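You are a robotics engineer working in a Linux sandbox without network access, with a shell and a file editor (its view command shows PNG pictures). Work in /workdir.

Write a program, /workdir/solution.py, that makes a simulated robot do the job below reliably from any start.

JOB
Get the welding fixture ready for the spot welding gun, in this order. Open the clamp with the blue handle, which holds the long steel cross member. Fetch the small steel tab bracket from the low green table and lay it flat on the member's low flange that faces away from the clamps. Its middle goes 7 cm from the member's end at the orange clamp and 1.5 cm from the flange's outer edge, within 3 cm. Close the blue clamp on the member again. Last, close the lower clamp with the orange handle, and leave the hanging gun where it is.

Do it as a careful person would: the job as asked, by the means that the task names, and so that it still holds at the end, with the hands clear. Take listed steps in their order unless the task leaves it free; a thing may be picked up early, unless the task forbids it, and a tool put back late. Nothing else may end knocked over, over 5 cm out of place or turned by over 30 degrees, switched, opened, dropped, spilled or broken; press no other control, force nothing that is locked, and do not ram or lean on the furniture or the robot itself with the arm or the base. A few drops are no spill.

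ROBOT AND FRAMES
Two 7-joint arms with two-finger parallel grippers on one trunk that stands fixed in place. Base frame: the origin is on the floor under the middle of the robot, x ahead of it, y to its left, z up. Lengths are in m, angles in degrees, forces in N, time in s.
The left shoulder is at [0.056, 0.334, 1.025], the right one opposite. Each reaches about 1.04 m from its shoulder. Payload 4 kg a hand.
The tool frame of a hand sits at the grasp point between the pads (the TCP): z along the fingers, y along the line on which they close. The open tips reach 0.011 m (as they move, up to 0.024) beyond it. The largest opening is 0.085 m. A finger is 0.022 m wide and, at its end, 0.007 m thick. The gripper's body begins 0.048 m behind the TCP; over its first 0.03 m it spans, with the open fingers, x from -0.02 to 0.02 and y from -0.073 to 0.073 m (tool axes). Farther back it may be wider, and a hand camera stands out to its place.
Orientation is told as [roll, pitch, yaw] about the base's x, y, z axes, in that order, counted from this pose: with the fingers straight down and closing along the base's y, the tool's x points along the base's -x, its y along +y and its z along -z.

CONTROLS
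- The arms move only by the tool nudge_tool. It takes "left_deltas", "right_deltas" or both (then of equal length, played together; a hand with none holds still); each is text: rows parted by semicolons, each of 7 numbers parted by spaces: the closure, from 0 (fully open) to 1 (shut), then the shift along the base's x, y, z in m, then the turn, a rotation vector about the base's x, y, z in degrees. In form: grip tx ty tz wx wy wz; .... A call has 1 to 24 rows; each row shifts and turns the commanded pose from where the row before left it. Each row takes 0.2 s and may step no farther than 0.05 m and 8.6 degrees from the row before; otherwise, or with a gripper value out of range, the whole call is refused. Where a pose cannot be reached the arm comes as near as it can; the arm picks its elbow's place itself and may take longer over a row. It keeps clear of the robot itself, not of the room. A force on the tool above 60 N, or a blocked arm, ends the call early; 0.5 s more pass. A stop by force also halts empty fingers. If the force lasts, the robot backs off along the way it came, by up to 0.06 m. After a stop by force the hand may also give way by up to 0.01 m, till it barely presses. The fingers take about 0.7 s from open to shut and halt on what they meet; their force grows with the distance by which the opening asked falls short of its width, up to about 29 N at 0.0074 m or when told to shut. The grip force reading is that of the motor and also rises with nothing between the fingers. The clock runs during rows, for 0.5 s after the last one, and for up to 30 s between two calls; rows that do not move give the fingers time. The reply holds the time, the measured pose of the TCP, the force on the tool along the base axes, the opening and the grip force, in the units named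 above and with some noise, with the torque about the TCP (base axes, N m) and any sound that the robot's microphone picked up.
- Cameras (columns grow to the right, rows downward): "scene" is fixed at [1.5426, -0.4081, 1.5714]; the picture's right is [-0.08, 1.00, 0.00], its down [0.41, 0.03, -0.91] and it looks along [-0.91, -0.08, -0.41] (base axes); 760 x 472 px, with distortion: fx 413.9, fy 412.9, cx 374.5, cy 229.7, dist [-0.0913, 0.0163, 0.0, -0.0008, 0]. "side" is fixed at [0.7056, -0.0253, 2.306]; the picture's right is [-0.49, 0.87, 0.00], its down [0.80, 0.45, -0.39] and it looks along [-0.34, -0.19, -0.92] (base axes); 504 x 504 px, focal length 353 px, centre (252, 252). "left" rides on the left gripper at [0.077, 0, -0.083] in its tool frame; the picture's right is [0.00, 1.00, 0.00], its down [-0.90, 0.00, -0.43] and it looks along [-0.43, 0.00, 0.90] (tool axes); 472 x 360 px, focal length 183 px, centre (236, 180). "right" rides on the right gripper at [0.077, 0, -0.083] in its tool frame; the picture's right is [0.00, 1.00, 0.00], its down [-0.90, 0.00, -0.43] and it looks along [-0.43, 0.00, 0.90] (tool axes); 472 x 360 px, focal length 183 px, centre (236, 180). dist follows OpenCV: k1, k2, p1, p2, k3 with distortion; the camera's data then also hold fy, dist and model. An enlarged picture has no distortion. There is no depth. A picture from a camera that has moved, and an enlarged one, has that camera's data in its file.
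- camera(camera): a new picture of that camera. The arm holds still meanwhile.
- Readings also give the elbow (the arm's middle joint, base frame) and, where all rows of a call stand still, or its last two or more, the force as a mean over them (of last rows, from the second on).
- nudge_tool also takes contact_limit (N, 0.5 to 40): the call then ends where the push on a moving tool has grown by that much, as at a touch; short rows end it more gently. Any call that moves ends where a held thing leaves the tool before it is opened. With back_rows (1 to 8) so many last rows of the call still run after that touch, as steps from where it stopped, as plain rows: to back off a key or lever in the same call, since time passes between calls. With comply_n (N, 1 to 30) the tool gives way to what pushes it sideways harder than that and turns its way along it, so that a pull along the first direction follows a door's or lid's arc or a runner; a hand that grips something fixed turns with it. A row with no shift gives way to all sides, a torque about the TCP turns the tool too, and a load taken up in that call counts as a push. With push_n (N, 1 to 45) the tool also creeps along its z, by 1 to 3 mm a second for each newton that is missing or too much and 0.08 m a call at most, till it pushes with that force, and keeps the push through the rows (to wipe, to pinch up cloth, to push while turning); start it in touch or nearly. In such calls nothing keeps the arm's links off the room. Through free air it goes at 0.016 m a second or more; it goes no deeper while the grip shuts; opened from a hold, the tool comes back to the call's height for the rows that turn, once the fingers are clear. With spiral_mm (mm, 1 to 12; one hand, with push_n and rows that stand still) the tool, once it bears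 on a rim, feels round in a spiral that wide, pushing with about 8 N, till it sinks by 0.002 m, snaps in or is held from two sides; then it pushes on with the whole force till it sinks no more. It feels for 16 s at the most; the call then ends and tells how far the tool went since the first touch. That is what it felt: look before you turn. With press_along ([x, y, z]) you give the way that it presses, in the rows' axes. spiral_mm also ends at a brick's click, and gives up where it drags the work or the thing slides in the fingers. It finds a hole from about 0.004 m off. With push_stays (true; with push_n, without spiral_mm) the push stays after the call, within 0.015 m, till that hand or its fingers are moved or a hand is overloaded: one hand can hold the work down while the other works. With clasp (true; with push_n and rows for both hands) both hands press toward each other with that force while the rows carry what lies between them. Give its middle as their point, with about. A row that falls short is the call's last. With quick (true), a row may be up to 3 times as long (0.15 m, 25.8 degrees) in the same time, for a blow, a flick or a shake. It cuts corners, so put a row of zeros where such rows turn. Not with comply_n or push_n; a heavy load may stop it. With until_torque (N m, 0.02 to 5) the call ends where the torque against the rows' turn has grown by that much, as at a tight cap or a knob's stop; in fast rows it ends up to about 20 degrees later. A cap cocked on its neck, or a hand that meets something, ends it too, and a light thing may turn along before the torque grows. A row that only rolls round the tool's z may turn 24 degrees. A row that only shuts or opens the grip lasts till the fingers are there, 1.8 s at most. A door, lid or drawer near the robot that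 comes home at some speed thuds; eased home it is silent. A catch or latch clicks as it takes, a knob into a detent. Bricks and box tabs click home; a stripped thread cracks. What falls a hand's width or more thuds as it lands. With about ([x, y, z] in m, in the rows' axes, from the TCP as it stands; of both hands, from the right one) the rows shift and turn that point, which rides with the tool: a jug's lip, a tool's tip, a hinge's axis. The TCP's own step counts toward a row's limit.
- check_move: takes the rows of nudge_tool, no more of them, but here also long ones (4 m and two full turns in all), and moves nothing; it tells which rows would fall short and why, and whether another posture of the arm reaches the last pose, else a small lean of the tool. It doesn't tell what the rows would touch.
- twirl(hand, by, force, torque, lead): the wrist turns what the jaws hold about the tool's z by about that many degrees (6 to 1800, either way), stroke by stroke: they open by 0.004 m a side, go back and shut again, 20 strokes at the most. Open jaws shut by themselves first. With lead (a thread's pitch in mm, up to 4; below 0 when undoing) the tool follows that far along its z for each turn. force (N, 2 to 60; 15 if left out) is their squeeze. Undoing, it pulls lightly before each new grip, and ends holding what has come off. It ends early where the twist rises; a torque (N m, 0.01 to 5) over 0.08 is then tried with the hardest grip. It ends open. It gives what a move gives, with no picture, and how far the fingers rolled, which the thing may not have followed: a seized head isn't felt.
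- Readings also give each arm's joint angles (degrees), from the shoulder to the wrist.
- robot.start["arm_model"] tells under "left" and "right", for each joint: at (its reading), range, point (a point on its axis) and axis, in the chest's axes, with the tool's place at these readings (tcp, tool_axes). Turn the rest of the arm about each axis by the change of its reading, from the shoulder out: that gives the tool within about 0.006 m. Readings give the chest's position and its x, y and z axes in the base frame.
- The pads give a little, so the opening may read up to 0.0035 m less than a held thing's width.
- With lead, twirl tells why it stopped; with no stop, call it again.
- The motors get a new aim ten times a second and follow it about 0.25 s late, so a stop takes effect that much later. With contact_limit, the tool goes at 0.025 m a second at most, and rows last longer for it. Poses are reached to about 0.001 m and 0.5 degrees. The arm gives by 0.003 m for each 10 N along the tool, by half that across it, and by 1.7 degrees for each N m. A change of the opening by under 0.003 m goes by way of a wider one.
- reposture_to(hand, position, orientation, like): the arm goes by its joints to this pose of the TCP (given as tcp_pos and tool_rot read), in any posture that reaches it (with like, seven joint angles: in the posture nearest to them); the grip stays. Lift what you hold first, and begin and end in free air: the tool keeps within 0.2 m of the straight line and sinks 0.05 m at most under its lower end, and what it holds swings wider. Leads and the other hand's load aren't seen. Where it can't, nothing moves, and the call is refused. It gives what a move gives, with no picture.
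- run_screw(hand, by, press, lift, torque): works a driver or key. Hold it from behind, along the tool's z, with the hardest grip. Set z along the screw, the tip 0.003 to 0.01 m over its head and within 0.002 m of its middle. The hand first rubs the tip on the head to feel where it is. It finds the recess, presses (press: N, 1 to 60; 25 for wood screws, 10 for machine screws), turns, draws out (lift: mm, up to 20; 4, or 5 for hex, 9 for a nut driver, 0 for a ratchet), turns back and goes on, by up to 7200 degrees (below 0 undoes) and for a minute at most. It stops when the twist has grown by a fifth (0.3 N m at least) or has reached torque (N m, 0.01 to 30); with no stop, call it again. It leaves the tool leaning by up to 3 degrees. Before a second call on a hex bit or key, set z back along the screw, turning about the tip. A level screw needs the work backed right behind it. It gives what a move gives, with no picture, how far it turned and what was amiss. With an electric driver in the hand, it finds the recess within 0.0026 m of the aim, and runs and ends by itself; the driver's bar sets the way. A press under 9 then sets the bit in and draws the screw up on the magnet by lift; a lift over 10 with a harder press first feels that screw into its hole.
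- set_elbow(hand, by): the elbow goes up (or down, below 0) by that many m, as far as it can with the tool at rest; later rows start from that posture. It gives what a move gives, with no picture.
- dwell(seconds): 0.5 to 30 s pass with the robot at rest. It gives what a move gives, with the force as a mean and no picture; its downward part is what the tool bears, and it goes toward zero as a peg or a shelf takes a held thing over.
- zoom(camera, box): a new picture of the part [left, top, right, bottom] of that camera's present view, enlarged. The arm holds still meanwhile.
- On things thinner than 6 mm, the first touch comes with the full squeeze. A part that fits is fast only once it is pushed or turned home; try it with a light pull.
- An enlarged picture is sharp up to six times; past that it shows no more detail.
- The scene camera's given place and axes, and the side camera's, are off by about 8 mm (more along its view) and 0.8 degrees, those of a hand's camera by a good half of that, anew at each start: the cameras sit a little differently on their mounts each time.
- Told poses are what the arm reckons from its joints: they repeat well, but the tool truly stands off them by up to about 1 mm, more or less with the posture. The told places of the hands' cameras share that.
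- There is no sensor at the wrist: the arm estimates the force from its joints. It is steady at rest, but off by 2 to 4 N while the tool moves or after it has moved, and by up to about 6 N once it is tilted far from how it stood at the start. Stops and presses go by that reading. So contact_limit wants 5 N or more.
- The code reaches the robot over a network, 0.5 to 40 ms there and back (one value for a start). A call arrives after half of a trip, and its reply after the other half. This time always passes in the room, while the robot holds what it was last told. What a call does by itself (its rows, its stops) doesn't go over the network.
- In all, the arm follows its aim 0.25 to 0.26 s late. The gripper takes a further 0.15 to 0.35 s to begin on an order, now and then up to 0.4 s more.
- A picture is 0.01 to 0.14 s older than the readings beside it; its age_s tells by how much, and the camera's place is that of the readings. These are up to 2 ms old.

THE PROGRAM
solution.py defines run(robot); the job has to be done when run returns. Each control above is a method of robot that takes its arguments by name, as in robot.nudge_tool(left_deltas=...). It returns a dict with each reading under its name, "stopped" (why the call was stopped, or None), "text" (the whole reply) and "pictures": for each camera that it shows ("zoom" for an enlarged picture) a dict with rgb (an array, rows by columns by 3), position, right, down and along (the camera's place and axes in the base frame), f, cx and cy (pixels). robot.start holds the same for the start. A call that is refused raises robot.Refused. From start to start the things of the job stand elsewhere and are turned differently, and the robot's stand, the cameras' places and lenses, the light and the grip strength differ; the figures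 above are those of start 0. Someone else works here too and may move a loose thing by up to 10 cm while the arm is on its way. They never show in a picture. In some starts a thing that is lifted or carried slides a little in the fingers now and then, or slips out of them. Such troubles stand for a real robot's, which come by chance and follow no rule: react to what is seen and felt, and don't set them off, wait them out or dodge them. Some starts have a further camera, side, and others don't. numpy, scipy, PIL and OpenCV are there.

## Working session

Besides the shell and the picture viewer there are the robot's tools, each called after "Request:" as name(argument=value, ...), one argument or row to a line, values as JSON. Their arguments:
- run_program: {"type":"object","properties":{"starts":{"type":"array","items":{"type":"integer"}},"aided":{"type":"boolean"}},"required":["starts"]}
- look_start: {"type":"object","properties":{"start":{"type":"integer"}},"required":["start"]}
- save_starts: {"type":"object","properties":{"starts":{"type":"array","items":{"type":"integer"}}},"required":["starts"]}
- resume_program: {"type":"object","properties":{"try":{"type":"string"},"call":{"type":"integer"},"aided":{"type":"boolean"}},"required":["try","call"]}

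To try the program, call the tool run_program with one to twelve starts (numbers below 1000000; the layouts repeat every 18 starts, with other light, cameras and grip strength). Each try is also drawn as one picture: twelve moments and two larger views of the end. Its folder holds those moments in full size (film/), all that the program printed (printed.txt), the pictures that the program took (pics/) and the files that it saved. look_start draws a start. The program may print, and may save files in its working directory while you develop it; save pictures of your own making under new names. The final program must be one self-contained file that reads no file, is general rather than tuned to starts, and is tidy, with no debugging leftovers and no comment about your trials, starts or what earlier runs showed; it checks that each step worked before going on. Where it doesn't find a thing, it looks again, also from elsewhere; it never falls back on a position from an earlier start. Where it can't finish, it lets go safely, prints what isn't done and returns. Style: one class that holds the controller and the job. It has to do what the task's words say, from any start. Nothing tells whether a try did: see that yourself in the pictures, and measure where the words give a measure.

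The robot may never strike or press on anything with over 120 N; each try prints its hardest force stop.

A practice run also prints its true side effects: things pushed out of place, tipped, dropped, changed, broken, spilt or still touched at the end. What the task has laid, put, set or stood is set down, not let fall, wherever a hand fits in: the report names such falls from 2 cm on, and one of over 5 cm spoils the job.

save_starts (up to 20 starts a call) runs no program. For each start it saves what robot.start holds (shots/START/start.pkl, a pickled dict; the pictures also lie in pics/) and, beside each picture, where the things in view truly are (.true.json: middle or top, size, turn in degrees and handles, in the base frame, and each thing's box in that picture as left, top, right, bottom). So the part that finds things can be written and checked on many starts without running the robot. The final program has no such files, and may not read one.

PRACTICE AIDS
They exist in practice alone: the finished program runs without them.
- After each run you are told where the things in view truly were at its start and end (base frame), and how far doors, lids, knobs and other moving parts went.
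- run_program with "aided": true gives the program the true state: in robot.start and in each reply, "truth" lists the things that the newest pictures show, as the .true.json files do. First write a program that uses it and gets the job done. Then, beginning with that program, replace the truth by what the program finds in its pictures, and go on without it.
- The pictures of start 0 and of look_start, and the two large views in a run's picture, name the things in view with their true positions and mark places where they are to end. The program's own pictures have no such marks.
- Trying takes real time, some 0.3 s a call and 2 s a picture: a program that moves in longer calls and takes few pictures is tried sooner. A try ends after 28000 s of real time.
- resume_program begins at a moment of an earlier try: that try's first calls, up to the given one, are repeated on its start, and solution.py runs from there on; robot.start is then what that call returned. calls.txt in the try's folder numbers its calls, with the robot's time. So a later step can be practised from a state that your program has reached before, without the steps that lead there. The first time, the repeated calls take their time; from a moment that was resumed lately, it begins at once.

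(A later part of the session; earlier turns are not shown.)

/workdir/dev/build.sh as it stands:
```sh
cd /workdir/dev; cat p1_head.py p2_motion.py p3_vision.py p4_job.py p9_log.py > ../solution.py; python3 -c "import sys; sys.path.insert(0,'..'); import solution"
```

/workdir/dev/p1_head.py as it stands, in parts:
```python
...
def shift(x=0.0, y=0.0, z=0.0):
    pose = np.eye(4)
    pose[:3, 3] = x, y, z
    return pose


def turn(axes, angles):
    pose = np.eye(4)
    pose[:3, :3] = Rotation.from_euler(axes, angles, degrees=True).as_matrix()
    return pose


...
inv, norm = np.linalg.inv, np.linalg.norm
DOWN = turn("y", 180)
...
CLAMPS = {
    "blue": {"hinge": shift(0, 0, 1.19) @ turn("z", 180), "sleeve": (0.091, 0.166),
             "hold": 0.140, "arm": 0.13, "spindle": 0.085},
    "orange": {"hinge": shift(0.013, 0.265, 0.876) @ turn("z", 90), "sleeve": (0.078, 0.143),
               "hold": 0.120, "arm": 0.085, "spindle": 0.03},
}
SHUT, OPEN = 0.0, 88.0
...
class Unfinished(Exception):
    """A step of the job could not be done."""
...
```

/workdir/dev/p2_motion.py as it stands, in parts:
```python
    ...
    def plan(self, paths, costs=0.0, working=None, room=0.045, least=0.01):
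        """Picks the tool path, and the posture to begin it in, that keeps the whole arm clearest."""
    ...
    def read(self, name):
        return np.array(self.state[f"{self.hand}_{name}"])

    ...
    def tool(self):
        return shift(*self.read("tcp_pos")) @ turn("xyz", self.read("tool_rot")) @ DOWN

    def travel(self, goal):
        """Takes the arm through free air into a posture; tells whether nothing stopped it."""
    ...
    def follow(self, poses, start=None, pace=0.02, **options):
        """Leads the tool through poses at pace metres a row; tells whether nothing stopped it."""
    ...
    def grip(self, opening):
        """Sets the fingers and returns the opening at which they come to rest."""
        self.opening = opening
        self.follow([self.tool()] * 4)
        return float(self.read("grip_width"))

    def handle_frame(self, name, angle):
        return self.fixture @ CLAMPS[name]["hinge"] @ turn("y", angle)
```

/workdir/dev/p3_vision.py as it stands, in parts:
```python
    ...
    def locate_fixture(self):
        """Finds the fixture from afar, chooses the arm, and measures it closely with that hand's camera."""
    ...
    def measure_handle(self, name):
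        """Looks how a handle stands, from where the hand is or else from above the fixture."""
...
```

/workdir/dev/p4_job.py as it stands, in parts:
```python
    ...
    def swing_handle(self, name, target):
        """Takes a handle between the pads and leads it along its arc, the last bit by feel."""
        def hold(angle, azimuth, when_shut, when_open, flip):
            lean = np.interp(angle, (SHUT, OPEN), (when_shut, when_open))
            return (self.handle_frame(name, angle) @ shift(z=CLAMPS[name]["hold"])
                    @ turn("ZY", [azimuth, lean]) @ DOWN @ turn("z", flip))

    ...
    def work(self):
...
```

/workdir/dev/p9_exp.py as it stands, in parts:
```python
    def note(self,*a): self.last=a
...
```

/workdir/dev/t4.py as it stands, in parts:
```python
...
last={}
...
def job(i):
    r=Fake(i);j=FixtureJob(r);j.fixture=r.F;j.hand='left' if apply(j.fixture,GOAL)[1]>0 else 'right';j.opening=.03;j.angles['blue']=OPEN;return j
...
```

```bash
cd /workdir/dev; cat p4_job.py p9_log.py; cat fake.py t4.py lib.py
```

```text
    # ---- Working the clamps ----

    def swing_handle(self, name, target):
        """Takes a handle between the pads and leads it along its arc, the last bit by feel."""
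        def hold(angle, azimuth, when_shut, when_open, flip):
            lean = np.interp(angle, (SHUT, OPEN), (when_shut, when_open))
            return (self.handle_frame(name, angle) @ shift(z=CLAMPS[name]["hold"])
                    @ turn("ZY", [azimuth, lean]) @ DOWN @ turn("z", flip))

        way = 1 if target == OPEN else -1
        angles = np.linspace(self.angles[name], target - 6 * way, 11)
        grasps = list(itertools.product((0, -30, 30), (-20, 0, 20, 45, 60, 72, 85), (-60, -45, -30, -15, 5), (0, 180)))
        paths = []
        for grasp in grasps:
            arc = [hold(angle, *grasp) for angle in (*angles, target)]
            paths.append([arc[0] @ shift(z=-back) for back in (0.08, 0.04)] + arc
                         + [arc[-1] @ shift(z=-back) for back in (0.04, 0.08)])
        self.grip(0.06)
        chosen = self.plan(paths, [abs(g[0]) / 50 + abs(g[1] - g[2]) / 100 for g in grasps], name)
        if chosen is None:
            raise Unfinished(f"the arm cannot reach the {name} handle")
        path, grasp = paths[chosen[0]], grasps[chosen[0]]
        self.note("swing", name, grasp)
        if not self.travel(chosen[1]):
            return
        if self.follow(path[2:3], contact_limit=15) and 0.015 < self.grip(0) < 0.035:
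            if self.follow(path[3:13], start=path[2], pace=0.01):
                self.follow([hold(target + beyond * way, *grasp) for beyond in (0, 7)],
                            start=path[12], pace=0.002, contact_limit=10)
                self.angles[name] = target
        self.grip(0.06)
        self.follow([self.tool() @ shift(z=-0.08)])

    def press_home(self, name):
        """Presses a nearly shut handle over its dead centre with the shut fingertips, up to its stop."""
        frame = self.handle_frame(name, SHUT)
        home = frame @ shift(SLEEVE_RADIUS, 0, CLAMPS[name]["sleeve"][1] - 0.016)
        outward = frame[:3, 0]
        stances = list(itertools.product((0, -20, 20), (82, 70, 55, 40), range(0, 360, 90)))
        paths = [[shift(*outward * back) @ home @ turn("ZY", stance[:2]) @ DOWN @ turn("z", stance[2]) @ shift(z=-FINGERTIP)
                  for back in (0.07, 0.035, 0)] for stance in stances]
        self.grip(0)
        chosen = self.plan(paths, [abs(azimuth) / 15 - pitch / 12 for azimuth, pitch, _ in stances], name)
        if chosen is None:
            raise Unfinished(f"the arm cannot press the {name} handle home")
        path = paths[chosen[0]]
        self.note("press", name, stances[chosen[0]])
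        if not self.travel(chosen[1]):
            return
        unloaded = self.read("force")
        self.follow(path[2:], pace=0.003, contact_limit=10)
        for _ in range(20):
            before = self.tool()
            free = self.follow([shift(*outward * -0.0025) @ before] * 2)
            push = (self.read("force") - unloaded) @ outward
            moved, left = (before - self.tool())[:3, 3] @ outward, (self.tool() - path[2])[:3, 3] @ outward
            if not free or push > 45 or push > 18 and moved < 0.0004 and left < 0.005:
                break
        self.follow(path[:1])

    def set_clamp(self, name, target):
        """Works a clamp till its handle is seen at the target."""
        angle = self.angles[name]
        for _ in range(5):
            if target == SHUT and angle < 13:
                self.press_home(name)
            else:
                self.swing_handle(name, target)
            angle = self.measure_handle(name)
            if abs(angle - target) <= (2 if target == SHUT else 8):
                return
        raise Unfinished(f"the {name} handle stays at {angle:.0f} degrees")

    # ---- Moving the bracket ----

    def tab_grasp(self, lean, rock, flip):
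        """The tool's pose in the bracket's frame for pinching the tab.

        The hand leans sideways along the tab and rocks back over it. Shutting the fingers
        rocks the bracket up on its heel, so that it is held as if rock were zero.
        """
        return TAB @ turn("y", rock) @ shift(z=0.0095) @ turn("XZ", [lean, 90 + flip]) @ DOWN @ shift(z=-FINGERTIP)

    def pick_bracket(self, pose):
        """Pinches the bracket's tab and lifts it; tells whether it is in the hand."""
        grasps = list(itertools.product((-25, -20, -15, 15, 20, 25), range(0, 26, 5), (0, 180)))
        paths = [[pose @ self.tab_grasp(*grasp) @ shift(z=-back) for back in (0.06, 0.03, 0)] for grasp in grasps]
        self.grip(0.022)
        chosen = self.plan(paths, [rock / 20 + abs(lean) / 30 for lean, rock, _ in grasps], "bracket")
        if chosen is None:
            raise Unfinished("the arm cannot reach the bracket")
        lean, rock, flip = grasps[chosen[0]]
        self.note("pick", lean, rock, flip)
        if not self.travel(chosen[1]):
            return False
        pose, support = self.look_near(pose)
        if support < 0.45:
            return False
        grasp = pose @ self.tab_grasp(lean, rock, flip)
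        self.follow([grasp @ shift(z=-0.03)])
        self.follow([grasp], pace=0.003, contact_limit=8)
        if norm(step_between(self.tool(), grasp)[:3]) < 0.005 and 0.0008 < self.grip(0) < 0.006:
            self.load = inv(self.tab_grasp(lean, 0, flip))
        else:
            self.grip(0.022)
        self.follow([grasp @ shift(z=-0.06)], pace=0.01)
        return self.holding()

    def holding(self):
        """Tells whether the tab is still between the fingers."""
        if self.load is not None and self.grip(0) < 0.0008:
            self.load = None
        return self.load is not None

    def lay_bracket(self):
        """Carries the bracket to the flange and sets it down; tells whether it got there."""
        def over(spot, beyond, height):
            return self.fixture @ shift(0, beyond, height) @ spot @ inv(self.load)

        spots = [shift(*GOAL) @ turn("z", yaw) for yaw in (90, -90)]
        stages = [(0.14, 0.06), (0.09, 0.06), (0.045, 0.06), (0, 0.06), (0, 0.03), (0, 0)]
        chosen = self.plan([[over(spot, *stage) for stage in stages] for spot in spots], 0, "bracket")
        if chosen is None:
            raise Unfinished("the arm cannot reach the flange")
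        spot = spots[chosen[0]]
        self.travel(chosen[1])
        if not self.holding():
            return False
        self.look_in_hand()
        self.follow([over(spot, 0, 0.06), over(spot, 0, 0.04)], pace=0.015)
        self.follow([over(spot, 0, 0.008)], pace=0.004, contact_limit=6) and self.follow([over(spot, 0, -0.008)], pace=0.001, contact_limit=6)
        self.grip(0.022)
        self.load = None
        self.follow([shift(z=0.06) @ self.tool()], pace=0.01)
        self.look_near(self.fixture @ spot)
        self.follow([shift(*self.fixture[:3, 1] * 0.1) @ self.tool()])
        self.look_near(self.fixture @ spot)
        self.shoot("scene", apply(self.fixture @ spot, [[0, 0, 0]]))
        return True

    def work(self):
        self.locate_fixture()
        self.set_clamp("blue", OPEN)
        for _ in range(5):
            if self.pick_bracket(self.find_bracket()) and self.lay_bracket():
                break
        self.set_clamp("blue", SHUT)
        self.set_clamp("orange", SHUT)
        view = self.view_fixture()
        for name in CLAMPS:
            self.handle_angle(view, name)


def run(robot):
    FixtureJob(robot).work()


class _Spy:
    def __init__(s, r):
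        s.r = r; s.start = r.start; s.Refused = r.Refused; s.n = 0
        s.T = {t['name']: t for t in r.start.get('truth', [])}
    def __getattr__(s, k):
        def f(**a):
            s.n += 1
            o = getattr(s.r, k)(**a)
            s.T.update({t['name']: t for t in o.get('truth', [])})
            return o
        return f
def _note(self, *a):
    T = self.robot.T; a = list(a)
    if a[0] == 'bracket' and a[1] is not None:
        P = a[1]; c = apply(P, [0, 0, .011])
        a[1] = (apply(inv(self.fixture), c).round(3), round(float(np.degrees(np.arctan2(P[1, 0], P[0, 0]))), 1), round(float(np.degrees(np.arccos(min(1, P[2, 2])))), 1))
        if 'steel tab bracket' in T:
            t = T['steel tab bracket']; a += ['ERR', ((c - t['centre']) * 1000).round(1), t['yaw'], t['tilt']]
    if a[0] == 'view' and 'blue clamp handle' in T:
        b = T['blue clamp handle']; F = shift(*b['pivot'][:2]) @ turn('z', np.degrees(np.arctan2(b['axis'][1], b['axis'][0])) + 90)
        a += ['ERR', ((apply(inv(F) @ self.fixture, GOAL) - GOAL) * 1000).round(1), step_between(F, self.fixture)[5].round(2), 'mount', (self.mounts[a[1]] * [1e3, 1e3, 1e3, 1, 1, 1]).round(1)]
    if a[0] == 'angle' and T: a += ['TRUE', T.get(a[1] + ' clamp handle', {}).get('now')]
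    with open('log.txt', 'a') as f, np.printoptions(suppress=True): print(self.robot.n, *a, file=f)
FixtureJob.note = _note
_run = run
def run(robot):
    _run(_Spy(robot))
import sys,time,numpy as np
sys.path.insert(0,'/workdir')
from lib import load
import solution as S
from scipy.spatial.transform import Rotation
class Fake:
    class Refused(Exception): pass
    def __init__(s,i):
        s.start,T,s.F=load(i); s.start['truth']=list(T.values()); s.T=T; s.s=dict(s.start); s.s['text']=''; s.k=S.FixtureJob(s)
    def set(s,h,q):
        s.k.hand=h; P=s.k.chain(q[None])[2][0]; s.s=dict(s.s)
        s.s[h+'_joint angles']=np.degrees(q); s.s[h+'_tcp_pos']=P[:3,3]; s.s[h+'_tool_rot']=Rotation.from_matrix((P@S.DOWN)[:3,:3]).as_euler('xyz',degrees=True); return s.s
    def reposture_to(s,hand,position,orientation,like): return s.set(hand,np.radians(like))
    def nudge_tool(s,**k):
        h='left' if 'left_deltas' in k else 'right'; s.k.hand=h; q=np.radians(s.s[h+'_joint angles'])[None]; P=s.k.chain(q)[2][0]
        for r in k[h+'_deltas'].split(';'):
            r=np.array(r.split(),float); t=P[:3,3]+r[1:4]; P=S.offset(r[1:])@P; P[:3,3]=t; q,_=s.k.solve(q,P[None],3)
        return s.set(h,q[0])
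    def camera(s,**k): return s.s
    zoom=camera
if __name__=='__main__':
    S.FixtureJob.note=lambda s,*a: print('  ',*a) if a[0] in('plan',) else (print('   route',a[1],end='') if a[0]=='route' else None)
    import builtins
    S.print=lambda *a: None if 'angle' in str(a[0]) else print('  ',*a,end='')
    for i in map(int,sys.argv[1:]):
        t=time.time(); print('==',i)
        try: S.run(Fake(i))
        except Exception as e: print('FAIL',repr(e))
        print(round(time.time()-t,1),'s')
from fake import *
from solution import *
last={}
FixtureJob.note=lambda s,*a: last.update(a=a)
def job(i):
    r=Fake(i);j=FixtureJob(r);j.fixture=r.F;j.hand='left' if apply(j.fixture,GOAL)[1]>0 else 'right';j.opening=.03;j.angles['blue']=OPEN;return j
def best(j,B,leans,side=False):
    paths=[];par=[]
    for lean,flip in itertools.product(leans,(0,180)):
        G=(shift(0.02,0,.004)@turn('y',lean)@turn('z',flip) if side else shift(LENGTH/2-SHEET/2,0,0.006+0.011*abs(np.sin(np.radians(lean))))@turn('x',lean)@turn('z',90+flip))@DOWN@shift(z=-FINGERTIP)
        paths.append([shift(z=h)@B@G for h in(.07,.035,0)]);par.append((lean,flip))
    r=j.plan(paths,0,'bracket',least=-0.02)
    return '   --   ' if r is None else f"{last['a'][3]*1000:3.0f}/{par[r[0]][0]:3d} "
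if __name__=='__main__':
  for i in (0,2,4,17,3,9):
    j=job(i);print('layout',i,'place',[best(j,j.fixture@shift(*GOAL)@turn('z',90),[l]) for l in(0,-10,-15,-20,-25)])
    for y in(.15,.2,.25):
        print('  y',y,'tab',*[best(j,j.fixture@shift(x,y,.58)@turn('z',90),(-25,-20,-15,-10,0)) for x in(.17,.21,.26,.32,.38)],'side',*[best(j,j.fixture@shift(x,y,.58)@turn('z',90),(0,15,30),True) for x in(.17,.21,.26,.32,.38)])
import pickle,json,glob,numpy as np,cv2
def load(i):
    s=pickle.load(open(f'/workdir/shots/{i}/start.pkl','rb'))
    T={}
    for f in glob.glob(f'/workdir/shots/{i}/pics/*.true.json'):
        for t in json.load(open(f))['things']: T[t['name']]=t
    b=T['blue clamp handle']; yaw=np.radians(round(np.degrees(np.arctan2(b['axis'][1],b['axis'][0]))+90))
    F=np.eye(4); F[:2,:2]=[[np.cos(yaw),-np.sin(yaw)],[np.sin(yaw),np.cos(yaw)]]; F[:2,3]=b['pivot'][:2]
    if abs(yaw-np.pi/4)<.01 and abs(b['pivot'][0]-.636)<.001: F[:2,3]=[0.6364,0.1414]
    return s,T,F
def proj(p,X):
    d=np.asarray(X,float)-p['position']; z=d@p['along']; x=d@p['right']/z; y=d@p['down']/z
    if p.get('dist') is not None:
        k1,k2,p1,p2,k3=p['dist']; r=x*x+y*y; s=1+k1*r+k2*r*r+k3*r**3
        x,y=x*s+2*p1*x*y+p2*(r+2*x*x),y*s+p1*(r+2*y*y)+2*p2*x*y
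    return np.stack([p['f']*x+p['cx'],p.get('fy',p['f'])*y+p['cy']],-1),z
def ray(p,uv):
    K=np.array([[p['f'],0,p['cx']],[0,p.get('fy',p['f']),p['cy']],[0,0,1.]])
    x,y=cv2.undistortPoints(np.array([[uv]],float),K,np.array(p.get('dist',np.zeros(5)),float))[0,0]
    d=np.array(p['along'])+x*np.array(p['right'])+y*np.array(p['down']); return d/np.linalg.norm(d)
def infix(p,F):
    q=dict(p); q['position']=F[:3,:3].T@(np.array(p['position'])-F[:3,3])
    for k in('right','down','along'): q[k]=F[:3,:3].T@np.array(p[k])
    return q
def tri(obs):
    A=np.zeros((3,3));b=np.zeros(3);L=[]
    for p,uv in obs:
        d=ray(p,uv);M=np.eye(3)-np.outer(d,d);A+=M;b+=M@p['position'];L.append((M,p['position']))
    X=np.linalg.solve(A,b); return X.round(4),[round(float(np.linalg.norm(M@(X-o))),3) for M,o in L]
def cam(i,c='scene'):
    s,T,F=load(i); return infix(s['pictures'][c],F)
def pic(path,F=None):
    p=json.load(open(path.replace('.png','.json'))); p={k:(np.array(v) if isinstance(v,list) else v) for k,v in p.items()}
    p['rgb']=cv2.imread(path)[:,:,::-1].copy()
    return p if F is None else infix(p,F)
def onplane(p,uv,ax,val):
    d=ray(p,uv); return (p['position']+d*(val-p['position'][ax])/d[ax]).round(4)
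```

```bash
cd /workdir/runs; ls; cd 008_start3; ls; ls pics | tr '\n' ' '; cut -c1-260 log.txt
```

```text
002_start10
002_start3
003_start10
004_start10
005_start10
006_start10
008_start0
008_start3
008_start4
calls.txt
film
film.png
log.txt
pics
printed.txt
solution.py
000_left.json 000_left.png 000_right.json 000_right.png 000_scene.json 000_scene.png 000_side.json 000_side.png 001_zoom.json 001_zoom.png 002_zoom.json 002_zoom.png 008_zoom.json 008_zoom.png 012_zoom.json 012_zoom.png 016_zoom.json 016_zoom.png 032_zoom.json 032_zoom.png 040_zoom.json 040_zoom.png 044_zoom.json 044_zoom.png 056_zoom.json 056_zoom.png 064_zoom.json 064_zoom.png 066_zoom.json 066_zoom.png 067_zoom.json 067_zoom.png 082_left.json 082_left.png 100_left.json 100_left.png 117_zoom.json 117_zoom.png 120_zoom.json 120_zoom.png 1 view scene 1.39 0.0188 ERR [ 6.7 10.5  0.2] -0.05 mount [-0.   0.6  0.3  0.2 -0.2  0.4]
2 view side 1.49 0.0122 ERR [7.8 5.5 0.4] 0.25 mount [-0.9  2.6 -0.5  0.1 -0.2  0.2]
2 plan 263 gap 0.045 slack 0.35 [ -3. -37.   2.  89. -12.  84. -45.]
2 route 3
3  rep 5.3 [-0. -1.  1.  0. -1.  0.  1.] None
4  rep 8.5 [ 1.  0.  1.  0.  0. -0. -0.] None
5  rep 12.2 [-1.  0.  0. -0. -1.  0.  1.] None
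6 view left 1.48 0.0073 ERR [ 4.7  2.4 -0.4] 0.01 mount [-0.6 -0.6 -1.7  0.4 -0.3 -0. ]
6 plan 380 gap 0.045 slack 0.35 [ 26. -33. -18. 103.  38.  76.  63.]
6 route 2
7  rep 16.5 [ 0.  0. -0. -0.  0.  0. -1.] None
8  rep 20.0 [ 0.  0. -0. -0.  0.  0. -1.] None
9 view left 1.47 0.0039 ERR [ 3.3 -1.  -0.5] -0.22 mount [ 1.3  0.2 -2.2  0.2 -0.3  0.1]
9 plan 337 gap 0.045 slack 0.35 [  9.   2. -11.  50.  18.  97. 116.]
9 route 2
10  rep 21.9 [ 0. -0.  0.  0. -0. -0.  0.] None
11  rep 25.0 [ 2. -0.  2.  0. -0. -0.  0.] None
12 view left 1.41 0.0016 ERR [ 2.7 -1.  -0.2] -0.3 mount [ 2.1 -0.  -2.8  0.1 -0.4  0.1]
13  nudge 27.3 [-0.0118  0.2099  1.3859] F [-3.3  0.7  0.2] w 0.0605 0.1 gap [0.111] []
13 plan 39 gap 0.045 slack 0.08 [ 55.  35.   1.  39.  74. 103. 102.]
13 swing blue (0, 72, -30, 180)
13 route 3
14  rep 30.6 [-0.  0. -1. -0.  0.  0. -0.] None
15  rep 32.8 [ 0.  0.  0. -0. -0. -0.  0.] None
16  rep 33.6 [ 0. -0.  1.  0. -1. -0.  0.] None
17  nudge 37.3 [0.     0.0003 1.3298] F [-4.9 -1.3 -0.3] w 0.0605 0.1 gap [0.075] []
18  nudge 39.3 [0.0002 0.0002 1.3296] F [-4.9  0.2  0.4] w 0.0268 41.7 gap [0.074] []
19  nudge 44.6 [-0.1282 -0.0007  1.2518] F [-4.3 -3.8 10.1] w 0.0268 41.6 gap [0.089] []
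20  nudge 46.3 [-0.1418 -0.0007  1.2132] F [-5.5 -3.7  6. ] w 0.0268 41.9 gap [0.087] []
21  nudge 50.2 [-0.144  -0.0007  1.1896] F [-2.5 -0.4  2.7] w 0.0268 42.0 gap [0.07] ["stopped in row 17 (left hand): the force on the tool changed by as much as was asked; the commanded pose now lies on the row's line, as far along as the tool got"]
22  nudge 52.2 [-0.1439 -0.0006  1.1898] F [-2.   0.   0.4] w 0.0601 0.2 gap [0.072] []
23  nudge 53.7 [-0.2152 -0.0004  1.2253] F [-3.5  1.9  1.1] w 0.0601 0.0 gap [0.046] []
24 angle blue left 88.0 0.75 TRUE 88.0
24 plan 522 gap 0.045 slack 0.35 [-45.  57. -13.  72. -14.  51.  96.]
24 route 4
25  rep 57.1 [ 0.  0.  0. -0. -0.  0.  0.] None
26  rep 60.3 [ 1. -0.  2.  0. -1. -1.  0.] None
27  rep 63.6 [ 2. -0.  4.  0. -2. -0.  1.] None
28  rep 65.6 [-0. -0. -0.  0. -0. -1.  0.] None
29  rep 67.3 [-1.  0. -1. -0.  1.  0. -1.] None
30 bracket (array([0.351, 0.204, 0.591]), 135.2, 0.1) [0.15, 0.16, 0.16, 0.21, 0.26, 0.32, 0.39, 0.66] ERR [ 0.9  0.1 -0.3] 135.0 0
31  nudge 72.2 [0.3033 0.3617 0.7747] F [-0.2  1.3  0.5] w 0.022 0.1 gap [0.043] []
31 plan 311 gap 0.044 slack 0.35 [-33.  67. -24.  76.  42.  26. 124.]
31 pick -15 10 180
31 route 1
32  rep 76.0 [ 0. -0.  1. -0. -1. -0.  1.] None
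33 bracket (array([0.352, 0.204, 0.59 ]), 135.1, 0.3) near 0.65 ERR [ 1.8  0.8 -0.8] 135.0 0
34  nudge 77.2 [0.3377 0.248  0.6398] F [-2.2  1.1  0. ] w 0.022 0.0 gap [0.055] []
35  nudge 79.8 [0.3448 0.2427 0.612 ] F [-3.  -1.1  0.2] w 0.022 0.0 gap [0.058] []
36  nudge 81.7 [0.3448 0.2427 0.6119] F [-2.2 -0.4 -0.1] w 0.0024 35.4 gap [0.06] []
37  nudge 83.4 [0.3295 0.2532 0.6693] F [-0.8  0.  -1. ] w 0.0024 36.3 gap [0.044] []
38  nudge 84.8 [0.3295 0.2532 0.6692] F [-1.5 -0.8 -0.4] w 0.0024 35.9 gap [0.044] []
38 plan 520 gap 0.031 slack 0.35 [-29.  21. -26.  64.  19.  86. 141.]
38 route 2
39  rep 88.0 [-0.  0. -0. -0.  0.  1. -0.] None
40  rep 89.8 [-1.  0. -1.  0.  1.  0. -0.] None
41  nudge 91.1 [0.1838 0.3034 1.1604] F [-1.9  1.8  0.1] w 0.0024 36.0 gap [0.091] []
42 bracket (array([0.19 , 0.27 , 1.138]), 133.7, 0.8) in hand 0.74 [0.0002, 0.0, -0.0009, 0.2807, 0.8484, -1.0565] ERR [ 0.4  1.3 -1.4] 135.0 0
43  nudge 94.5 [0.1823 0.1631 1.1434] F [-1.6  1.  -1.2] w 0.0024 35.9 gap [0.063] []
44  nudge 96.8 [0.183  0.1614 1.1095] F [-1.3 -0.2 -1.4] w 0.0024 35.9 gap [0.038] []
45  nudge 100.3 [0.1829 0.1636 1.0999] F [-1.8 -0.6  1.4] w 0.0024 35.7 gap [0.03] ["stopped in row 15 (left hand): the force on the tool changed by as much as was asked; the commanded pose now lies on the row's line, as far along as the tool got"]
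46  nudge 102.1 [0.1829 0.1636 1.0998] F [-1.7 -0.8  0.3] w 0.022 0.1 gap [0.03] []
47  nudge 104.0 [0.1829 0.1634 1.1587] F [-2.1  0.  -0.2] w 0.022 0.0 gap [0.076] []
48 bracket (array([0.19 , 0.13 , 1.078]), 135.2, 0.3) near 0.66 ERR [ 0.9  1.4 -0. ] 136.0 0
49  nudge 106.3 [0.1828 0.2633 1.1598] F [-0.1  0.2  0.2] w 0.022 0.0 gap [0.097] []
50 bracket (array([0.189, 0.131, 1.079]), 135.4, 0.1) near 0.56 ERR [-0.5  1.1  0.4] 136.0 0
52  nudge 109.0 [0.1828 0.2633 1.1599] F [0.  1.6 1.3] w 0.0601 0.0 gap [0.091] []
52 plan 34 gap 0.045 slack 0.17 [ 70.  38.  15.  43.  50. 107.  90.]
52 swing blue (0, 85, -30, 180)
52 route 2
53  rep 114.1 [-1.  0. -2. -0.  1.  0. -0.] None
54  rep 116.1 [-0.  0. -1.  0.  1.  0. -0.] None
55  nudge 119.9 [-0.1391  0.0002  1.1948] F [-6.4  2.2  0.4] w 0.0601 0.0 gap [0.077] []
56  nudge 121.8 [-0.1392 -0.0004  1.1949] F [-2.1  1.  -1.1] w 0.0264 42.4 gap [0.078] []
57  nudge 127.2 [-0.056  -0.0002  1.3225] F [-7.3 -3.9  1.5] w 0.0268 41.2 gap [0.079] []
58  nudge 128.9 [-0.0171  0.0001  1.335 ] F [-7.4 -5.3  6.6] w 0.0268 41.9 gap [0.069] []
59  nudge 131.0 [-0.0108  0.      1.3359] F [-9.4  0.2 -3.3] w 0.0268 41.4 gap [0.063] ["stopped in row 8 (left hand): the force on the tool changed by as much as was asked; the commanded pose now lies on the row's line, as far along as the tool got"]
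60  nudge 133.8 [-0.0111  0.      1.3358] F [-4.3  3.4 -0.3] w 0.0601 0.0 gap [0.063] []
61  nudge 135.3 [-0.0896  0.0008  1.3435] F [-2.3  1.8  0.1] w 0.0601 0.1 gap [0.072] []
62 angle blue left 3.0 0.81 TRUE 6.7
63  nudge 137.4 [-0.0893  0.0008  1.3435] F [-1.9  2.1 -0.2] w 0.0 33.8 gap [0.072] []
63 plan 359 gap 0.045 slack 0.35 [73. 36. 31. 53. 64. 94. 94.]
63 press blue (0, 82, 180)
63 route 1
64  rep 138.9 [-0. -0. -1. -0.  1.  0. -0.] None
65  nudge 143.3 [-0.0584 -0.      1.3432] F [-4.7  0.2 -0.6] w 0.0 32.2 gap [0.076] ["stopped in row 20 (left hand): the force on the tool changed by as much as was asked; the commanded pose now lies on the row's line, as far along as the tool got"]
66  nudge 144.3 [-0.0583  0.0001  1.3431] F [-7.6 -1.6  0.2] w 0.0 32.2 gap [0.075] []
67  nudge 145.2 [-0.0579 -0.      1.3432] F [-13.1  -2.5   0.2] w 0.0 32.0 gap [0.075] []
68  nudge 146.1 [-0.0574 -0.      1.3433] F [-14.1  -3.9  -0.1] w 0.0 31.7 gap [0.075] []
69  nudge 147.1 [-0.0567 -0.0001  1.3434] F [-18.1  -5.6  -0.2] w 0.0 32.3 gap [0.075] []
70  nudge 148.0 [-0.0558  0.      1.3435] F [-20.6  -7.5   0.7] w 0.0 31.5 gap [0.075] []
71  nudge 148.9 [-0.0551  0.      1.3436] F [-22.5  -9.8   0.8] w 0.0 32.0 gap [0.075] []
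72  nudge 149.8 [-0.0545  0.0001  1.3437] F [-25.9 -10.4   0.3] w 0.0 31.6 gap [0.075] []
73  nudge 150.8 [-0.0537  0.0002  1.3438] F [-28.1 -10.4   1.1] w 0.0 32.3 gap [0.075] []
74  nudge 151.7 [-0.0523 -0.0001  1.3441] F [-30.3 -10.5   1.1] w 0.0 31.9 gap [0.076] []
75  nudge 152.6 [-0.0501 -0.      1.3444] F [-30.7 -10.5   1.3] w 0.0 32.3 gap [0.075] []
76  nudge 153.8 [-0.0392  0.      1.3454] F [-4.6 -0.5  1.2] w 0.0 33.9 gap [0.076] ['stops so far: 1, the hardest at 60 N', 'stopped in row 2 (left hand): the force on the tool passed its limit at 60 N (the readings are from after the stop); the commanded pos
77  nudge 155.1 [-0.1065 -0.0003  1.3431] F [-1.7  2.5  1.2] w 0.0 33.7 gap [0.075] ['stops so far: 1, the hardest at 60 N']
78 angle blue left -4.0 0.81 TRUE -0.0
79  nudge 157.5 [-0.1062 -0.0004  1.343 ] F [-2.3  3.3  0.4] w 0.0607 0.0 gap [0.075] ['stops so far: 1, the hardest at 60 N']
79 plan 16 gap 0.035 slack 0.24 [-53.   9.  -3. 125. -34.  55. 118.]
79 swing orange (0, 45, -60, 0)
79 route 4
80  rep 162.3 [-1. -0. -3.  0.  2.  0. -1.] None
81  rep 164.9 [ 1. -0.  1.  0. -0. -0.  0.] None
82  rep 168.1 [12. -0. 12.  0.  0. -0. -0.] None
83  rep 169.3 [12. -0. 12.  0.  0. -0. -0.] None
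84  rep 171.6 [ 2. -0.  2.  0. -1.  0.  1.] None
85  rep 173.9 [ 1. -0.  1.  0. -0. -0.  0.] None
86  nudge 177.6 [0.0129 0.3851 0.8806] F [-2.8 -1.5  1.7] w 0.0605 0.0 gap [0.037] ['stops so far: 1, the hardest at 60 N']
87  nudge 179.7 [0.0099 0.3855 0.8804] F [-5.7 -0.6  3.2] w 0.0244 41.9 gap [0.037] ['stops so far: 1, the hardest at 60 N']
88  nudge 184.2 [0.0102 0.2802 0.9996] F [-11.7   1.6  12.7] w 0.0244 41.8 gap [0.065] ['stops so far: 1, the hardest at 60 N']
89  nudge 187.6 [0.0104 0.2597 1.0004] F [-5.5  1.5  3.1] w 0.0249 41.6 gap [0.056] ['stops so far: 1, the hardest at 60 N', "stopped in row 14 (left hand): the force on the tool changed by as much as was asked; the commanded pose now lies on the row's line, a
90  nudge 189.4 [0.0108 0.2587 1.0003] F [-2.1  0.6 -0.1] w 0.0601 0.0 gap [0.055] ['stops so far: 1, the hardest at 60 N']
91  nudge 190.9 [0.0111 0.3112 1.0613] F [-0.9 -0.4 -1.2] w 0.0601 0.2 gap [0.088] ['stops so far: 1, the hardest at 60 N']
92 angle orange left -0.5 0.84 TRUE -0.0
92 plan 372 gap 0.045 slack 0.35 [-25. -18.  -2.  76. -22.  83. 126.]
92 route 1
93  rep 194.1 [ 3. -0.  1.  0.  1. -0. -1.] None
94 angle blue left 0.0 0.91 TRUE -0.0
94 angle orange left -0.5 0.9 TRUE -0.0
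```

```bash
cd /workdir/dev; cat > t7.py <<'E'
from t4 import *
for i in (0,2,4,17,3,9):
  for name in CLAMPS:
    j=job(i); j.opening=.05; j.angles={'blue':SHUT,'orange':OPEN}
    out=[]
    for az in (-90,-70,70,90):
      for lean in (45,60,75,90,105):
        paths=[]
        for flip in (0,180):
            arc=[j.handle_frame(name,a)@shift(z=CLAMPS[name]['hold'])@turn('ZY',[az,lean])@DOWN@turn('z',flip) for a in np.linspace(88,-4,10)]
            paths.append([arc[0]@shift(z=-b) for b in(.07,.035)]+arc+[arc[-1]@shift(z=-b) for b in(.035,.07)])
        r=j.plan(paths,0,name)
        if r is not None: out.append(f"{az}/{lean}:{last['a'][3]*1000:.0f},{last['a'][5]:.2f}")
    print(i,name,*out)
E
time python3 t7.py
```

```text
0 blue -90/90:34,0.21 -70/90:23,0.06
0 orange
2 blue -90/90:34,0.22
2 orange
4 blue -90/75:44,0.09 -90/90:34,0.30 -70/90:35,0.14
4 orange
17 blue -90/75:45,0.20 -90/90:34,0.35 -70/90:35,0.10 70/75:45,0.19 70/90:43,0.35 70/105:18,0.24
17 orange
3 blue -90/45:45,0.31 -90/60:45,0.15 -90/90:34,0.11 -70/45:45,0.26
3 orange 90/105:14,0.12
9 blue -90/45:45,0.15
9 orange
real	0m57.916s
user	0m57.355s
sys	0m0.532s
```

```bash
cd /workdir/dev; cp p4_job.py p4_old.py; python3 - <<'E'
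s=open('p4_job.py').read()
a=s.index('        way = 1 if target'); b=s.index('    def press_home')
s=s[:a]+'''        way = 1 if target == OPEN else -1
        angles = np.linspace(self.angles[name], target, 12)
        grasps = list(itertools.product(*CLAMPS[name]["grasps"], (0, 180)))
        paths = []
        for grasp in grasps:
            arc = [hold(angle, *grasp) for angle in angles]
            paths.append([arc[0] @ shift(z=-back) for back in (0.07, 0.035)] + arc
                         + [arc[-1] @ shift(z=-back) for back in (0.035, 0.07)])
        self.grip(0.06)
        chosen = self.plan(paths, [abs(np.sin(np.radians(2 * g[0]))) + abs(g[1] - g[2]) / 100 for g in grasps], name)
        if chosen is None:
            raise Unfinished(f"the arm cannot reach the {name} handle")
        path, grasp = paths[chosen[0]], grasps[chosen[0]]
        self.note("swing", name, grasp)
        if not self.travel(chosen[1]):
            return
        if self.follow(path[2:3], contact_limit=15) and 0.015 < self.grip(0) < 0.035:
            last = path[2]
            stops = [(2,), (4,), (6,), (8,), (10,), range(16, 85, 6), (88,), (90,)] if way > 0 else [range(82, 9, -6), (8,), (6,), (4,), (2,), (1,), (0,), (-1,), (-2,), (-3,), (-4,)]
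            for some in stops:
                poses = [hold(a, *grasp) for a in some]
                ok = self.follow(poses, start=last, pace=0.01 if len(poses) > 1 else 0.0015)
                last = poses[-1]
                p = (inv(self.handle_frame(name, 0)) @ self.tool())[:3, 3]
                self.note("  at", some[-1], np.degrees(np.arctan2(p[0], p[2])).round(1), (self.read("force") @ self.handle_frame(name, some[-1])[:3, :3]).round(1))
                if not ok:
                    break
            self.angles[name] = target
        self.grip(0.06)
        self.follow([self.tool() @ shift(z=-0.07)])

'''+s[b:]
a=s.index('    def work'); b=s.index('def run')
s=s[:a]+'''    def work(self):
        self.locate_fixture()
        for target in (OPEN, SHUT):
            self.swing_handle("blue", target)
            self.measure_handle("blue")


'''+s[b:]
open('p4_job.py','w').write(s)
s=open('p1_head.py').read()
s=s.replace('''"hold": 0.140, "arm": 0.13, "spindle": 0.085},''','''"hold": 0.148, "arm": 0.13, "spindle": 0.085,
             "grasps": ((-90, -70, 70), (35, 48, 62, 75, 88), (35, 48, 62, 75, 88))},''')
s=s.replace('''"hold": 0.120, "arm": 0.085, "spindle": 0.03},''','''"hold": 0.120, "arm": 0.085, "spindle": 0.03,
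               "grasps": ((0, -30, 30), (-20, 0, 20, 45, 60, 72, 85), (-60, -45, -30, -15, 5))},''')
open('p1_head.py','w').write(s)
E
sh build.sh
```

```text
(no output)
```

Request:
run_program(
  starts=[0,3,9],
  aided=true,
)

```text
start 0: the program ran to its end; ended at 79 s after 42 calls; force stops 0; side effects: none; picture: runs/009_start0/film.png
truly, at the start (base frame, m): blue clamp handle middle [0.451, -0.75, 1.278], turned to -0.0 degrees (shut 0.0, open 88.0); steel tab bracket middle [0.664, -0.513, 0.591], turned 90.0 degrees; weld spot on the fixture's member top [0.638, -0.622, 1.068], turned 90.0 degrees; orange clamp handle middle [0.463, -0.407, 0.88], turned to 88.0 degrees (shut 0.0, open 88.0); rack roller middle [0.625, 0.573, 0.882], turned to 0.0 degrees (shut 0.0, open 360.0); rack roller middle [0.625, 0.67, 0.903], turned to 0.0 degrees (shut 0.0, open 360.0); rack roller middle [0.625, 0.475, 0.861], turned to -2.0 degrees (shut 0.0, open 360.0); blue clamp arm middle [0.539, -0.75, 1.185], turned to -0.2 degrees (shut -3.0, open 91.0); orange clamp arm middle [0.463, -0.488, 0.936], turned to 88.0 degrees (shut -3.0, open 91.0); rack roller middle [0.625, 0.768, 0.924], turned to 0.0 degrees (shut 0.0, open 360.0); steel cross member middle [0.58, -0.71, 1.084], turned 90.0 degrees; rack roller middle [0.625, 0.377, 0.841], turned to -1.9 degrees (shut 0.0, open 360.0)
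truly, at the end (base frame, m): blue clamp handle middle [0.451, -0.75, 1.278], turned to -0.0 degrees (shut 0.0, open 88.0); steel tab bracket middle [0.664, -0.513, 0.591], turned 90.0 degrees; weld spot on the fixture's member top [0.638, -0.622, 1.068], turned 90.0 degrees; orange clamp handle middle [0.463, -0.407, 0.88], turned to 88.0 degrees (shut 0.0, open 88.0); blue clamp arm middle [0.539, -0.75, 1.185], turned to -0.2 degrees (shut -3.0, open 91.0); steel cross member middle [0.58, -0.71, 1.084], turned 90.0 degrees; rack roller middle [0.625, 0.573, 0.882], turned to 0.0 degrees (shut 0.0, open 360.0); rack roller middle [0.625, 0.67, 0.903], turned to 0.0 degrees (shut 0.0, open 360.0); rack roller middle [0.625, 0.475, 0.861], turned to -2.0 degrees (shut 0.0, open 360.0); rack roller middle [0.625, 0.768, 0.924], turned to 0.0 degrees (shut 0.0, open 360.0); rack roller middle [0.625, 0.377, 0.841], turned to -1.9 degrees (shut 0.0, open 360.0)
truly, parts that move: blue clamp handle turns from 0 (shut) to 88 (open) degrees: -0 at the start, -0 to 88 on the way, -0 at the end; orange clamp handle turns from 0 (shut) to 88 (open) degrees: 88 at the start, 88 to 88 on the way, 88 at the end; rack roller turns from 0 (shut) to 360 (open) degrees: 0 at the start, 0 to 0 on the way, 0 at the end; rack roller turns from 0 (shut) to 360 (open) degrees: 0 at the start, 0 to 0 on the way, 0 at the end; rack roller turns from 0 (shut) to 360 (open) degrees: -2 at the start, -2 to -2 on the way, -2 at the end; blue clamp arm turns from -3 (shut) to 91 (open) degrees: -0.2 at the start, -0.2 to 88 on the way, -0.2 at the end; orange clamp arm turns from -3 (shut) to 91 (open) degrees: 88 at the start, 88 to 88 on the way, 88 at the end; rack roller turns from 0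 (shut) to 360 (open) degrees: 0 at the start, 0 to 0 on the way, 0 at the end

start 3: the program ran to its end; ended at 91 s after 48 calls; force stops 0; side effects: none; picture: runs/009_start3/film.png
truly, at the start (base frame, m): blue clamp handle middle [0.637, 0.142, 1.278], turned to -0.0 degrees (shut 0.0, open 88.0); steel tab bracket middle [0.742, 0.534, 0.591], turned 135.0 degrees; weld spot on the fixture's member top [0.679, 0.365, 1.068], turned 135.0 degrees; orange clamp handle middle [0.403, 0.393, 0.88], turned to 88.0 degrees (shut 0.0, open 88.0); orange clamp arm middle [0.46, 0.336, 0.936], turned to 88.0 degrees (shut -3.0, open 91.0); steel cross member middle [0.7, 0.262, 1.084], turned 135.0 degrees; blue clamp arm middle [0.699, 0.204, 1.185], turned to -0.2 degrees (shut -3.0, open 91.0)
truly, at the end (base frame, m): blue clamp handle middle [0.637, 0.142, 1.278], turned to -0.0 degrees (shut 0.0, open 88.0); steel tab bracket middle [0.742, 0.534, 0.591], turned 135.0 degrees; weld spot on the fixture's member top [0.679, 0.365, 1.068], turned 135.0 degrees; orange clamp handle middle [0.403, 0.393, 0.88], turned to 88.0 degrees (shut 0.0, open 88.0); blue clamp arm middle [0.699, 0.204, 1.185], turned to -0.2 degrees (shut -3.0, open 91.0); steel cross member middle [0.7, 0.262, 1.084], turned 135.0 degrees
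truly, parts that move: blue clamp handle turns from 0 (shut) to 88 (open) degrees: -0 at the start, -0 to 88 on the way, -0 at the end; orange clamp handle turns from 0 (shut) to 88 (open) degrees: 88 at the start, 88 to 88 on the way, 88 at the end; orange clamp arm turns from -3 (shut) to 91 (open) degrees: 88 at the start, 88 to 88 on the way, 88 at the end; blue clamp arm turns from -3 (shut) to 91 (open) degrees: -0.2 at the start, -0.2 to 88 on the way, -0.2 at the end

start 9: the program ran to its end; ended at 85 s after 46 calls; force stops 0; side effects: none; picture: runs/009_start9/film.png
truly, at the start (base frame, m): blue clamp handle middle [0.5, 0.601, 1.278], turned to -0.0 degrees (shut 0.0, open 88.0); steel tab bracket middle [0.291, 0.827, 0.591], turned -180.0 degrees; weld spot on the fixture's member top [0.372, 0.788, 1.068], turned -180.0 degrees; orange clamp handle middle [0.157, 0.613, 0.88], turned to 88.0 degrees (shut 0.0, open 88.0); orange clamp arm middle [0.238, 0.613, 0.936], turned to 88.0 degrees (shut -3.0, open 91.0); steel cross member middle [0.46, 0.73, 1.084], turned 180.0 degrees; blue clamp arm middle [0.5, 0.689, 1.185], turned to -0.2 degrees (shut -3.0, open 91.0)
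truly, at the end (base frame, m): blue clamp handle middle [0.5, 0.601, 1.278], turned to -0.0 degrees (shut 0.0, open 88.0); steel tab bracket middle [0.291, 0.827, 0.591], turned -180.0 degrees; weld spot on the fixture's member top [0.372, 0.788, 1.068], turned -180.0 degrees; orange clamp handle middle [0.157, 0.613, 0.88], turned to 88.0 degrees (shut 0.0, open 88.0); blue clamp arm middle [0.5, 0.689, 1.185], turned to -0.2 degrees (shut -3.0, open 91.0); steel cross member middle [0.46, 0.73, 1.084], turned 180.0 degrees
truly, parts that move: blue clamp handle turns from 0 (shut) to 88 (open) degrees: -0 at the start, -0 to 88 on the way, -0 at the end; orange clamp handle turns from 0 (shut) to 88 (open) degrees: 88 at the start, 88 to 88 on the way, 88 at the end; orange clamp arm turns from -3 (shut) to 91 (open) degrees: 88 at the start, 88 to 88 on the way, 88 at the end; blue clamp arm turns from -3 (shut) to 91 (open) degrees: -0.2 at the start, -0.2 to 88 on the way, -0.2 at the end
```

```bash
cd /workdir/runs; for s in 0 3 9; do echo == $s; grep -E "  at |swing|angle|stopped" 009_start$s/log.txt | cut -c1-150; done; grep nudge 009_start0/log.txt | cut -c1-120
```

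```text
== 0
9 swing blue (-90, 48, 35, 180)
13   at 2 -0.5 [-11.9   5.1   3.6]
14   at 4 5.7 [ 4.3 -3.9  1.1]
15   at 6 6.1 [ 0.6 -2.5  0.3]
16   at 8 7.8 [-4.2 -1.7  0.8]
17   at 10 9.7 [-5.3 -0.  -0.8]
18   at 82 81.4 [-3.6  1.6 -3.3]
19   at 88 87.4 [-4.9  1.5 -4.2]
20   at 90 88.1 [-13.5   0.3  -4.3]
23 angle blue right 88.5 0.69 TRUE 88.0
24 swing blue (-90, 48, 35, 180)
29   at 10 10.3 [ 3.9 -6.5 -1.4]
30   at 8 8.3 [ 4.2 -5.8 -0.8]
31   at 6 6.2 [ 4.3 -4.9 -1. ]
32   at 4 5.7 [10.  -7.5 -3. ]
33   at 2 5.0 [ 17.5 -10.4  -6.3]
34   at 1 4.9 [ 19.3 -10.7  -6.3]
35   at 0 4.4 [ 20.6 -11.9  -6.3]
36   at -1 4.2 [ 21.5 -11.9  -6.6]
37   at -2 3.9 [ 21.8 -10.7  -7.1]
38   at -3 3.2 [ 22.9 -10.6  -8.1]
39   at -4 -0.7 [ 17.5 -12.4  -5.3]
42 angle blue right -0.5 0.81 TRUE -0.0
== 3
13 swing blue (-90, 48, 48, 0)
18   at 2 0.5 [-3.1  0.5  1.3]
19   at 4 6.8 [10.8 -6.5  1.3]
20   at 6 7.0 [ 4.9 -2.4  1.5]
21   at 8 7.9 [ 1.6 -3.3  0.7]
22   at 10 9.6 [-0.7 -2.1 -1.1]
23   at 82 80.8 [-0.8  0.7 -2. ]
24   at 88 86.7 [-3.4 -0.9 -0.3]
25   at 90 87.8 [-5.1 -1.1  0.7]
28 angle blue left 88.0 0.73 TRUE 88.0
29 swing blue (-90, 48, 48, 0)
35   at 10 10.4 [ 5.7 -5.1 -3.1]
36   at 8 8.6 [ 4.7 -5.3 -3.3]
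37   at 6 7.1 [ 7.8 -6.  -3.7]
38   at 4 6.7 [13.3 -8.8 -5.5]
39   at 2 6.0 [16.8 -9.5 -8.8]
40   at 1 5.7 [ 18.9 -11.1  -8.6]
41   at 0 5.2 [ 20.9 -10.6  -9.9]
42   at -1 4.9 [ 22.1 -10.1  -9.8]
43   at -2 3.7 [ 21.3 -10.5  -8. ]
44   at -3 0.4 [15.7 -8.9 -7.2]
45   at -4 0.4 [16.6 -9.8 -9.1]
48 angle blue left 0.0 0.89 TRUE -0.0
== 9
10 swing blue (-90, 48, 35, 0)
16   at 2 0.3 [-8.3  4.4  0.3]
17   at 4 6.3 [11.  -4.6  0.7]
18   at 6 6.8 [ 5.  -2.3  0.8]
19   at 8 7.6 [-0.8  0.7 -0.1]
20   at 10 9.8 [-1.8  1.5 -0.2]
21   at 82 81.5 [-2.   1.7  0.5]
22   at 88 87.6 [-3.1  0.2  2.7]
23   at 90 88.1 [-12.6   2.6   2.1]
26 angle blue left 88.0 0.7 TRUE 88.0
27 swing blue (-90, 48, 35, 0)
33   at 10 10.3 [ 4.8 -5.  -6.1]
34   at 8 8.2 [ 4.5 -4.1 -4.2]
35   at 6 6.8 [ 7.6 -5.3 -5.9]
36   at 4 6.3 [13.2 -9.3 -7.1]
37   at 2 5.8 [ 17.8 -12.3  -8.1]
38   at 1 5.5 [ 18.5 -10.9  -7.7]
39   at 0 5.2 [ 19.9 -11.7  -7.1]
40   at -1 4.8 [ 21.  -10.3  -7.3]
41   at -2 4.4 [ 22.5 -10.2  -7. ]
42   at -3 3.2 [ 22.4 -10.6  -9.3]
43   at -4 0.0 [ 17.1  -8.  -10.2]
46 angle blue left 0.0 0.89 TRUE -0.0
9  nudge 18.3 [-0.2135  0.1435  1.2454] F [-2.   0.9  0.4] w 0.0604 0.1 gap [0.185] []
11  nudge 26.5 [0.0001 0.0006 1.3373] F [-0.7  1.1 -0.3] w 0.0604 0.0 gap [0.122] []
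12  nudge 28.5 [0.0013 0.001  1.3378] F [ 2.9 -1.5 -0.7] w 0.0272 29.1 gap [0.122] []
13  nudge 29.8 [0.0012 0.0009 1.3376] F [11.7 -5.2  4. ] w 0.0272 28.7 gap [0.123] []
14  nudge 31.1 [-0.0146  0.0006  1.3362] F [-4.3  3.9  0.8] w 0.0276 29.1 gap [0.122] []
15  nudge 32.6 [-0.0157  0.0006  1.3364] F [-0.6  2.5  0.2] w 0.0272 28.6 gap [0.123] []
16  nudge 34.0 [-0.02    0.0005  1.336 ] F [4.1 1.7 1.4] w 0.0272 28.5 gap [0.122] []
17  nudge 35.3 [-0.0249  0.0003  1.335 ] F [5.4 0.  0.1] w 0.0272 29.0 gap [0.122] []
18  nudge 40.7 [-0.1447 -0.0014  1.2119] F [ 3.8 -1.6  3.1] w 0.0268 28.2 gap [0.118] []
19  nudge 43.5 [-0.1462 -0.0013  1.1965] F [ 4.4 -1.5  4.7] w 0.0272 28.7 gap [0.109] []
20  nudge 44.8 [-0.1464 -0.0012  1.1948] F [ 4.3 -0.3 13.5] w 0.0272 28.8 gap [0.106] []
21  nudge 47.5 [-0.1464 -0.0012  1.1949] F [-0.5  0.3  2.2] w 0.0604 0.1 gap [0.106] []
22  nudge 48.9 [-0.2053  0.0411  1.1901] F [-1.2 -0.2  1.1] w 0.0608 0.1 gap [0.082] []
24  nudge 50.5 [-0.205   0.0408  1.19  ] F [-1.1  0.1  1.1] w 0.0608 0.1 gap [0.083] []
26  nudge 55.3 [-0.148  -0.0001  1.1961] F [-2.3 -2.4  0.3] w 0.0604 0.0 gap [0.11] []
27  nudge 57.3 [-0.1479  0.0003  1.1954] F [ 0.1 -1.1  0.4] w 0.0272 28.4 gap [0.109] []
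28  nudge 62.6 [-0.042   0.002   1.3326] F [-5.2  5.2 -1.7] w 0.0272 29.2 gap [0.123] []
29  nudge 63.5 [-0.0267  0.0021  1.3363] F [-3.6  6.5 -2.1] w 0.0272 29.2 gap [0.126] []
30  nudge 64.9 [-0.0216  0.0022  1.3371] F [-4.   5.8 -1.4] w 0.0272 28.5 gap [0.125] []
31  nudge 66.2 [-0.0162  0.0022  1.3379] F [-4.1  4.9 -1.4] w 0.0272 28.6 gap [0.125] []
32  nudge 67.5 [-0.0148  0.0022  1.3379] F [-9.7  7.6 -3.7] w 0.0272 29.6 gap [0.125] []
33  nudge 68.9 [-0.013   0.0018  1.3378] F [-17.2  10.5  -6.9] w 0.0276 29.1 gap [0.124] []
34  nudge 69.8 [-0.0126  0.002   1.3378] F [-19.1  10.8  -6.6] w 0.0276 29.4 gap [0.124] []
35  nudge 70.7 [-0.0114  0.0017  1.3377] F [-20.5  12.   -6.3] w 0.0281 28.8 gap [0.123] []
36  nudge 71.7 [-0.0108  0.0017  1.3376] F [-21.5  12.   -6.2] w 0.0284 28.9 gap [0.124] []
37  nudge 72.6 [-0.0101  0.0015  1.3374] F [-22.   10.8  -6.3] w 0.0288 29.1 gap [0.123] []
38  nudge 73.5 [-0.0082  0.0014  1.3378] F [-23.2  10.7  -6.9] w 0.0291 28.3 gap [0.123] []
39  nudge 74.6 [0.0019 0.0012 1.3389] F [-17.8  12.5  -4.1] w 0.0281 28.5 gap [0.124] []
40  nudge 77.3 [0.0018 0.0011 1.3391] F [-1.9  0.3  0.7] w 0.06 0.1 gap [0.124] []
41  nudge 78.7 [0.0141 0.0528 1.3843] F [-0.8 -0.6  1. ] w 0.06 0.0 gap [0.189] []
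```

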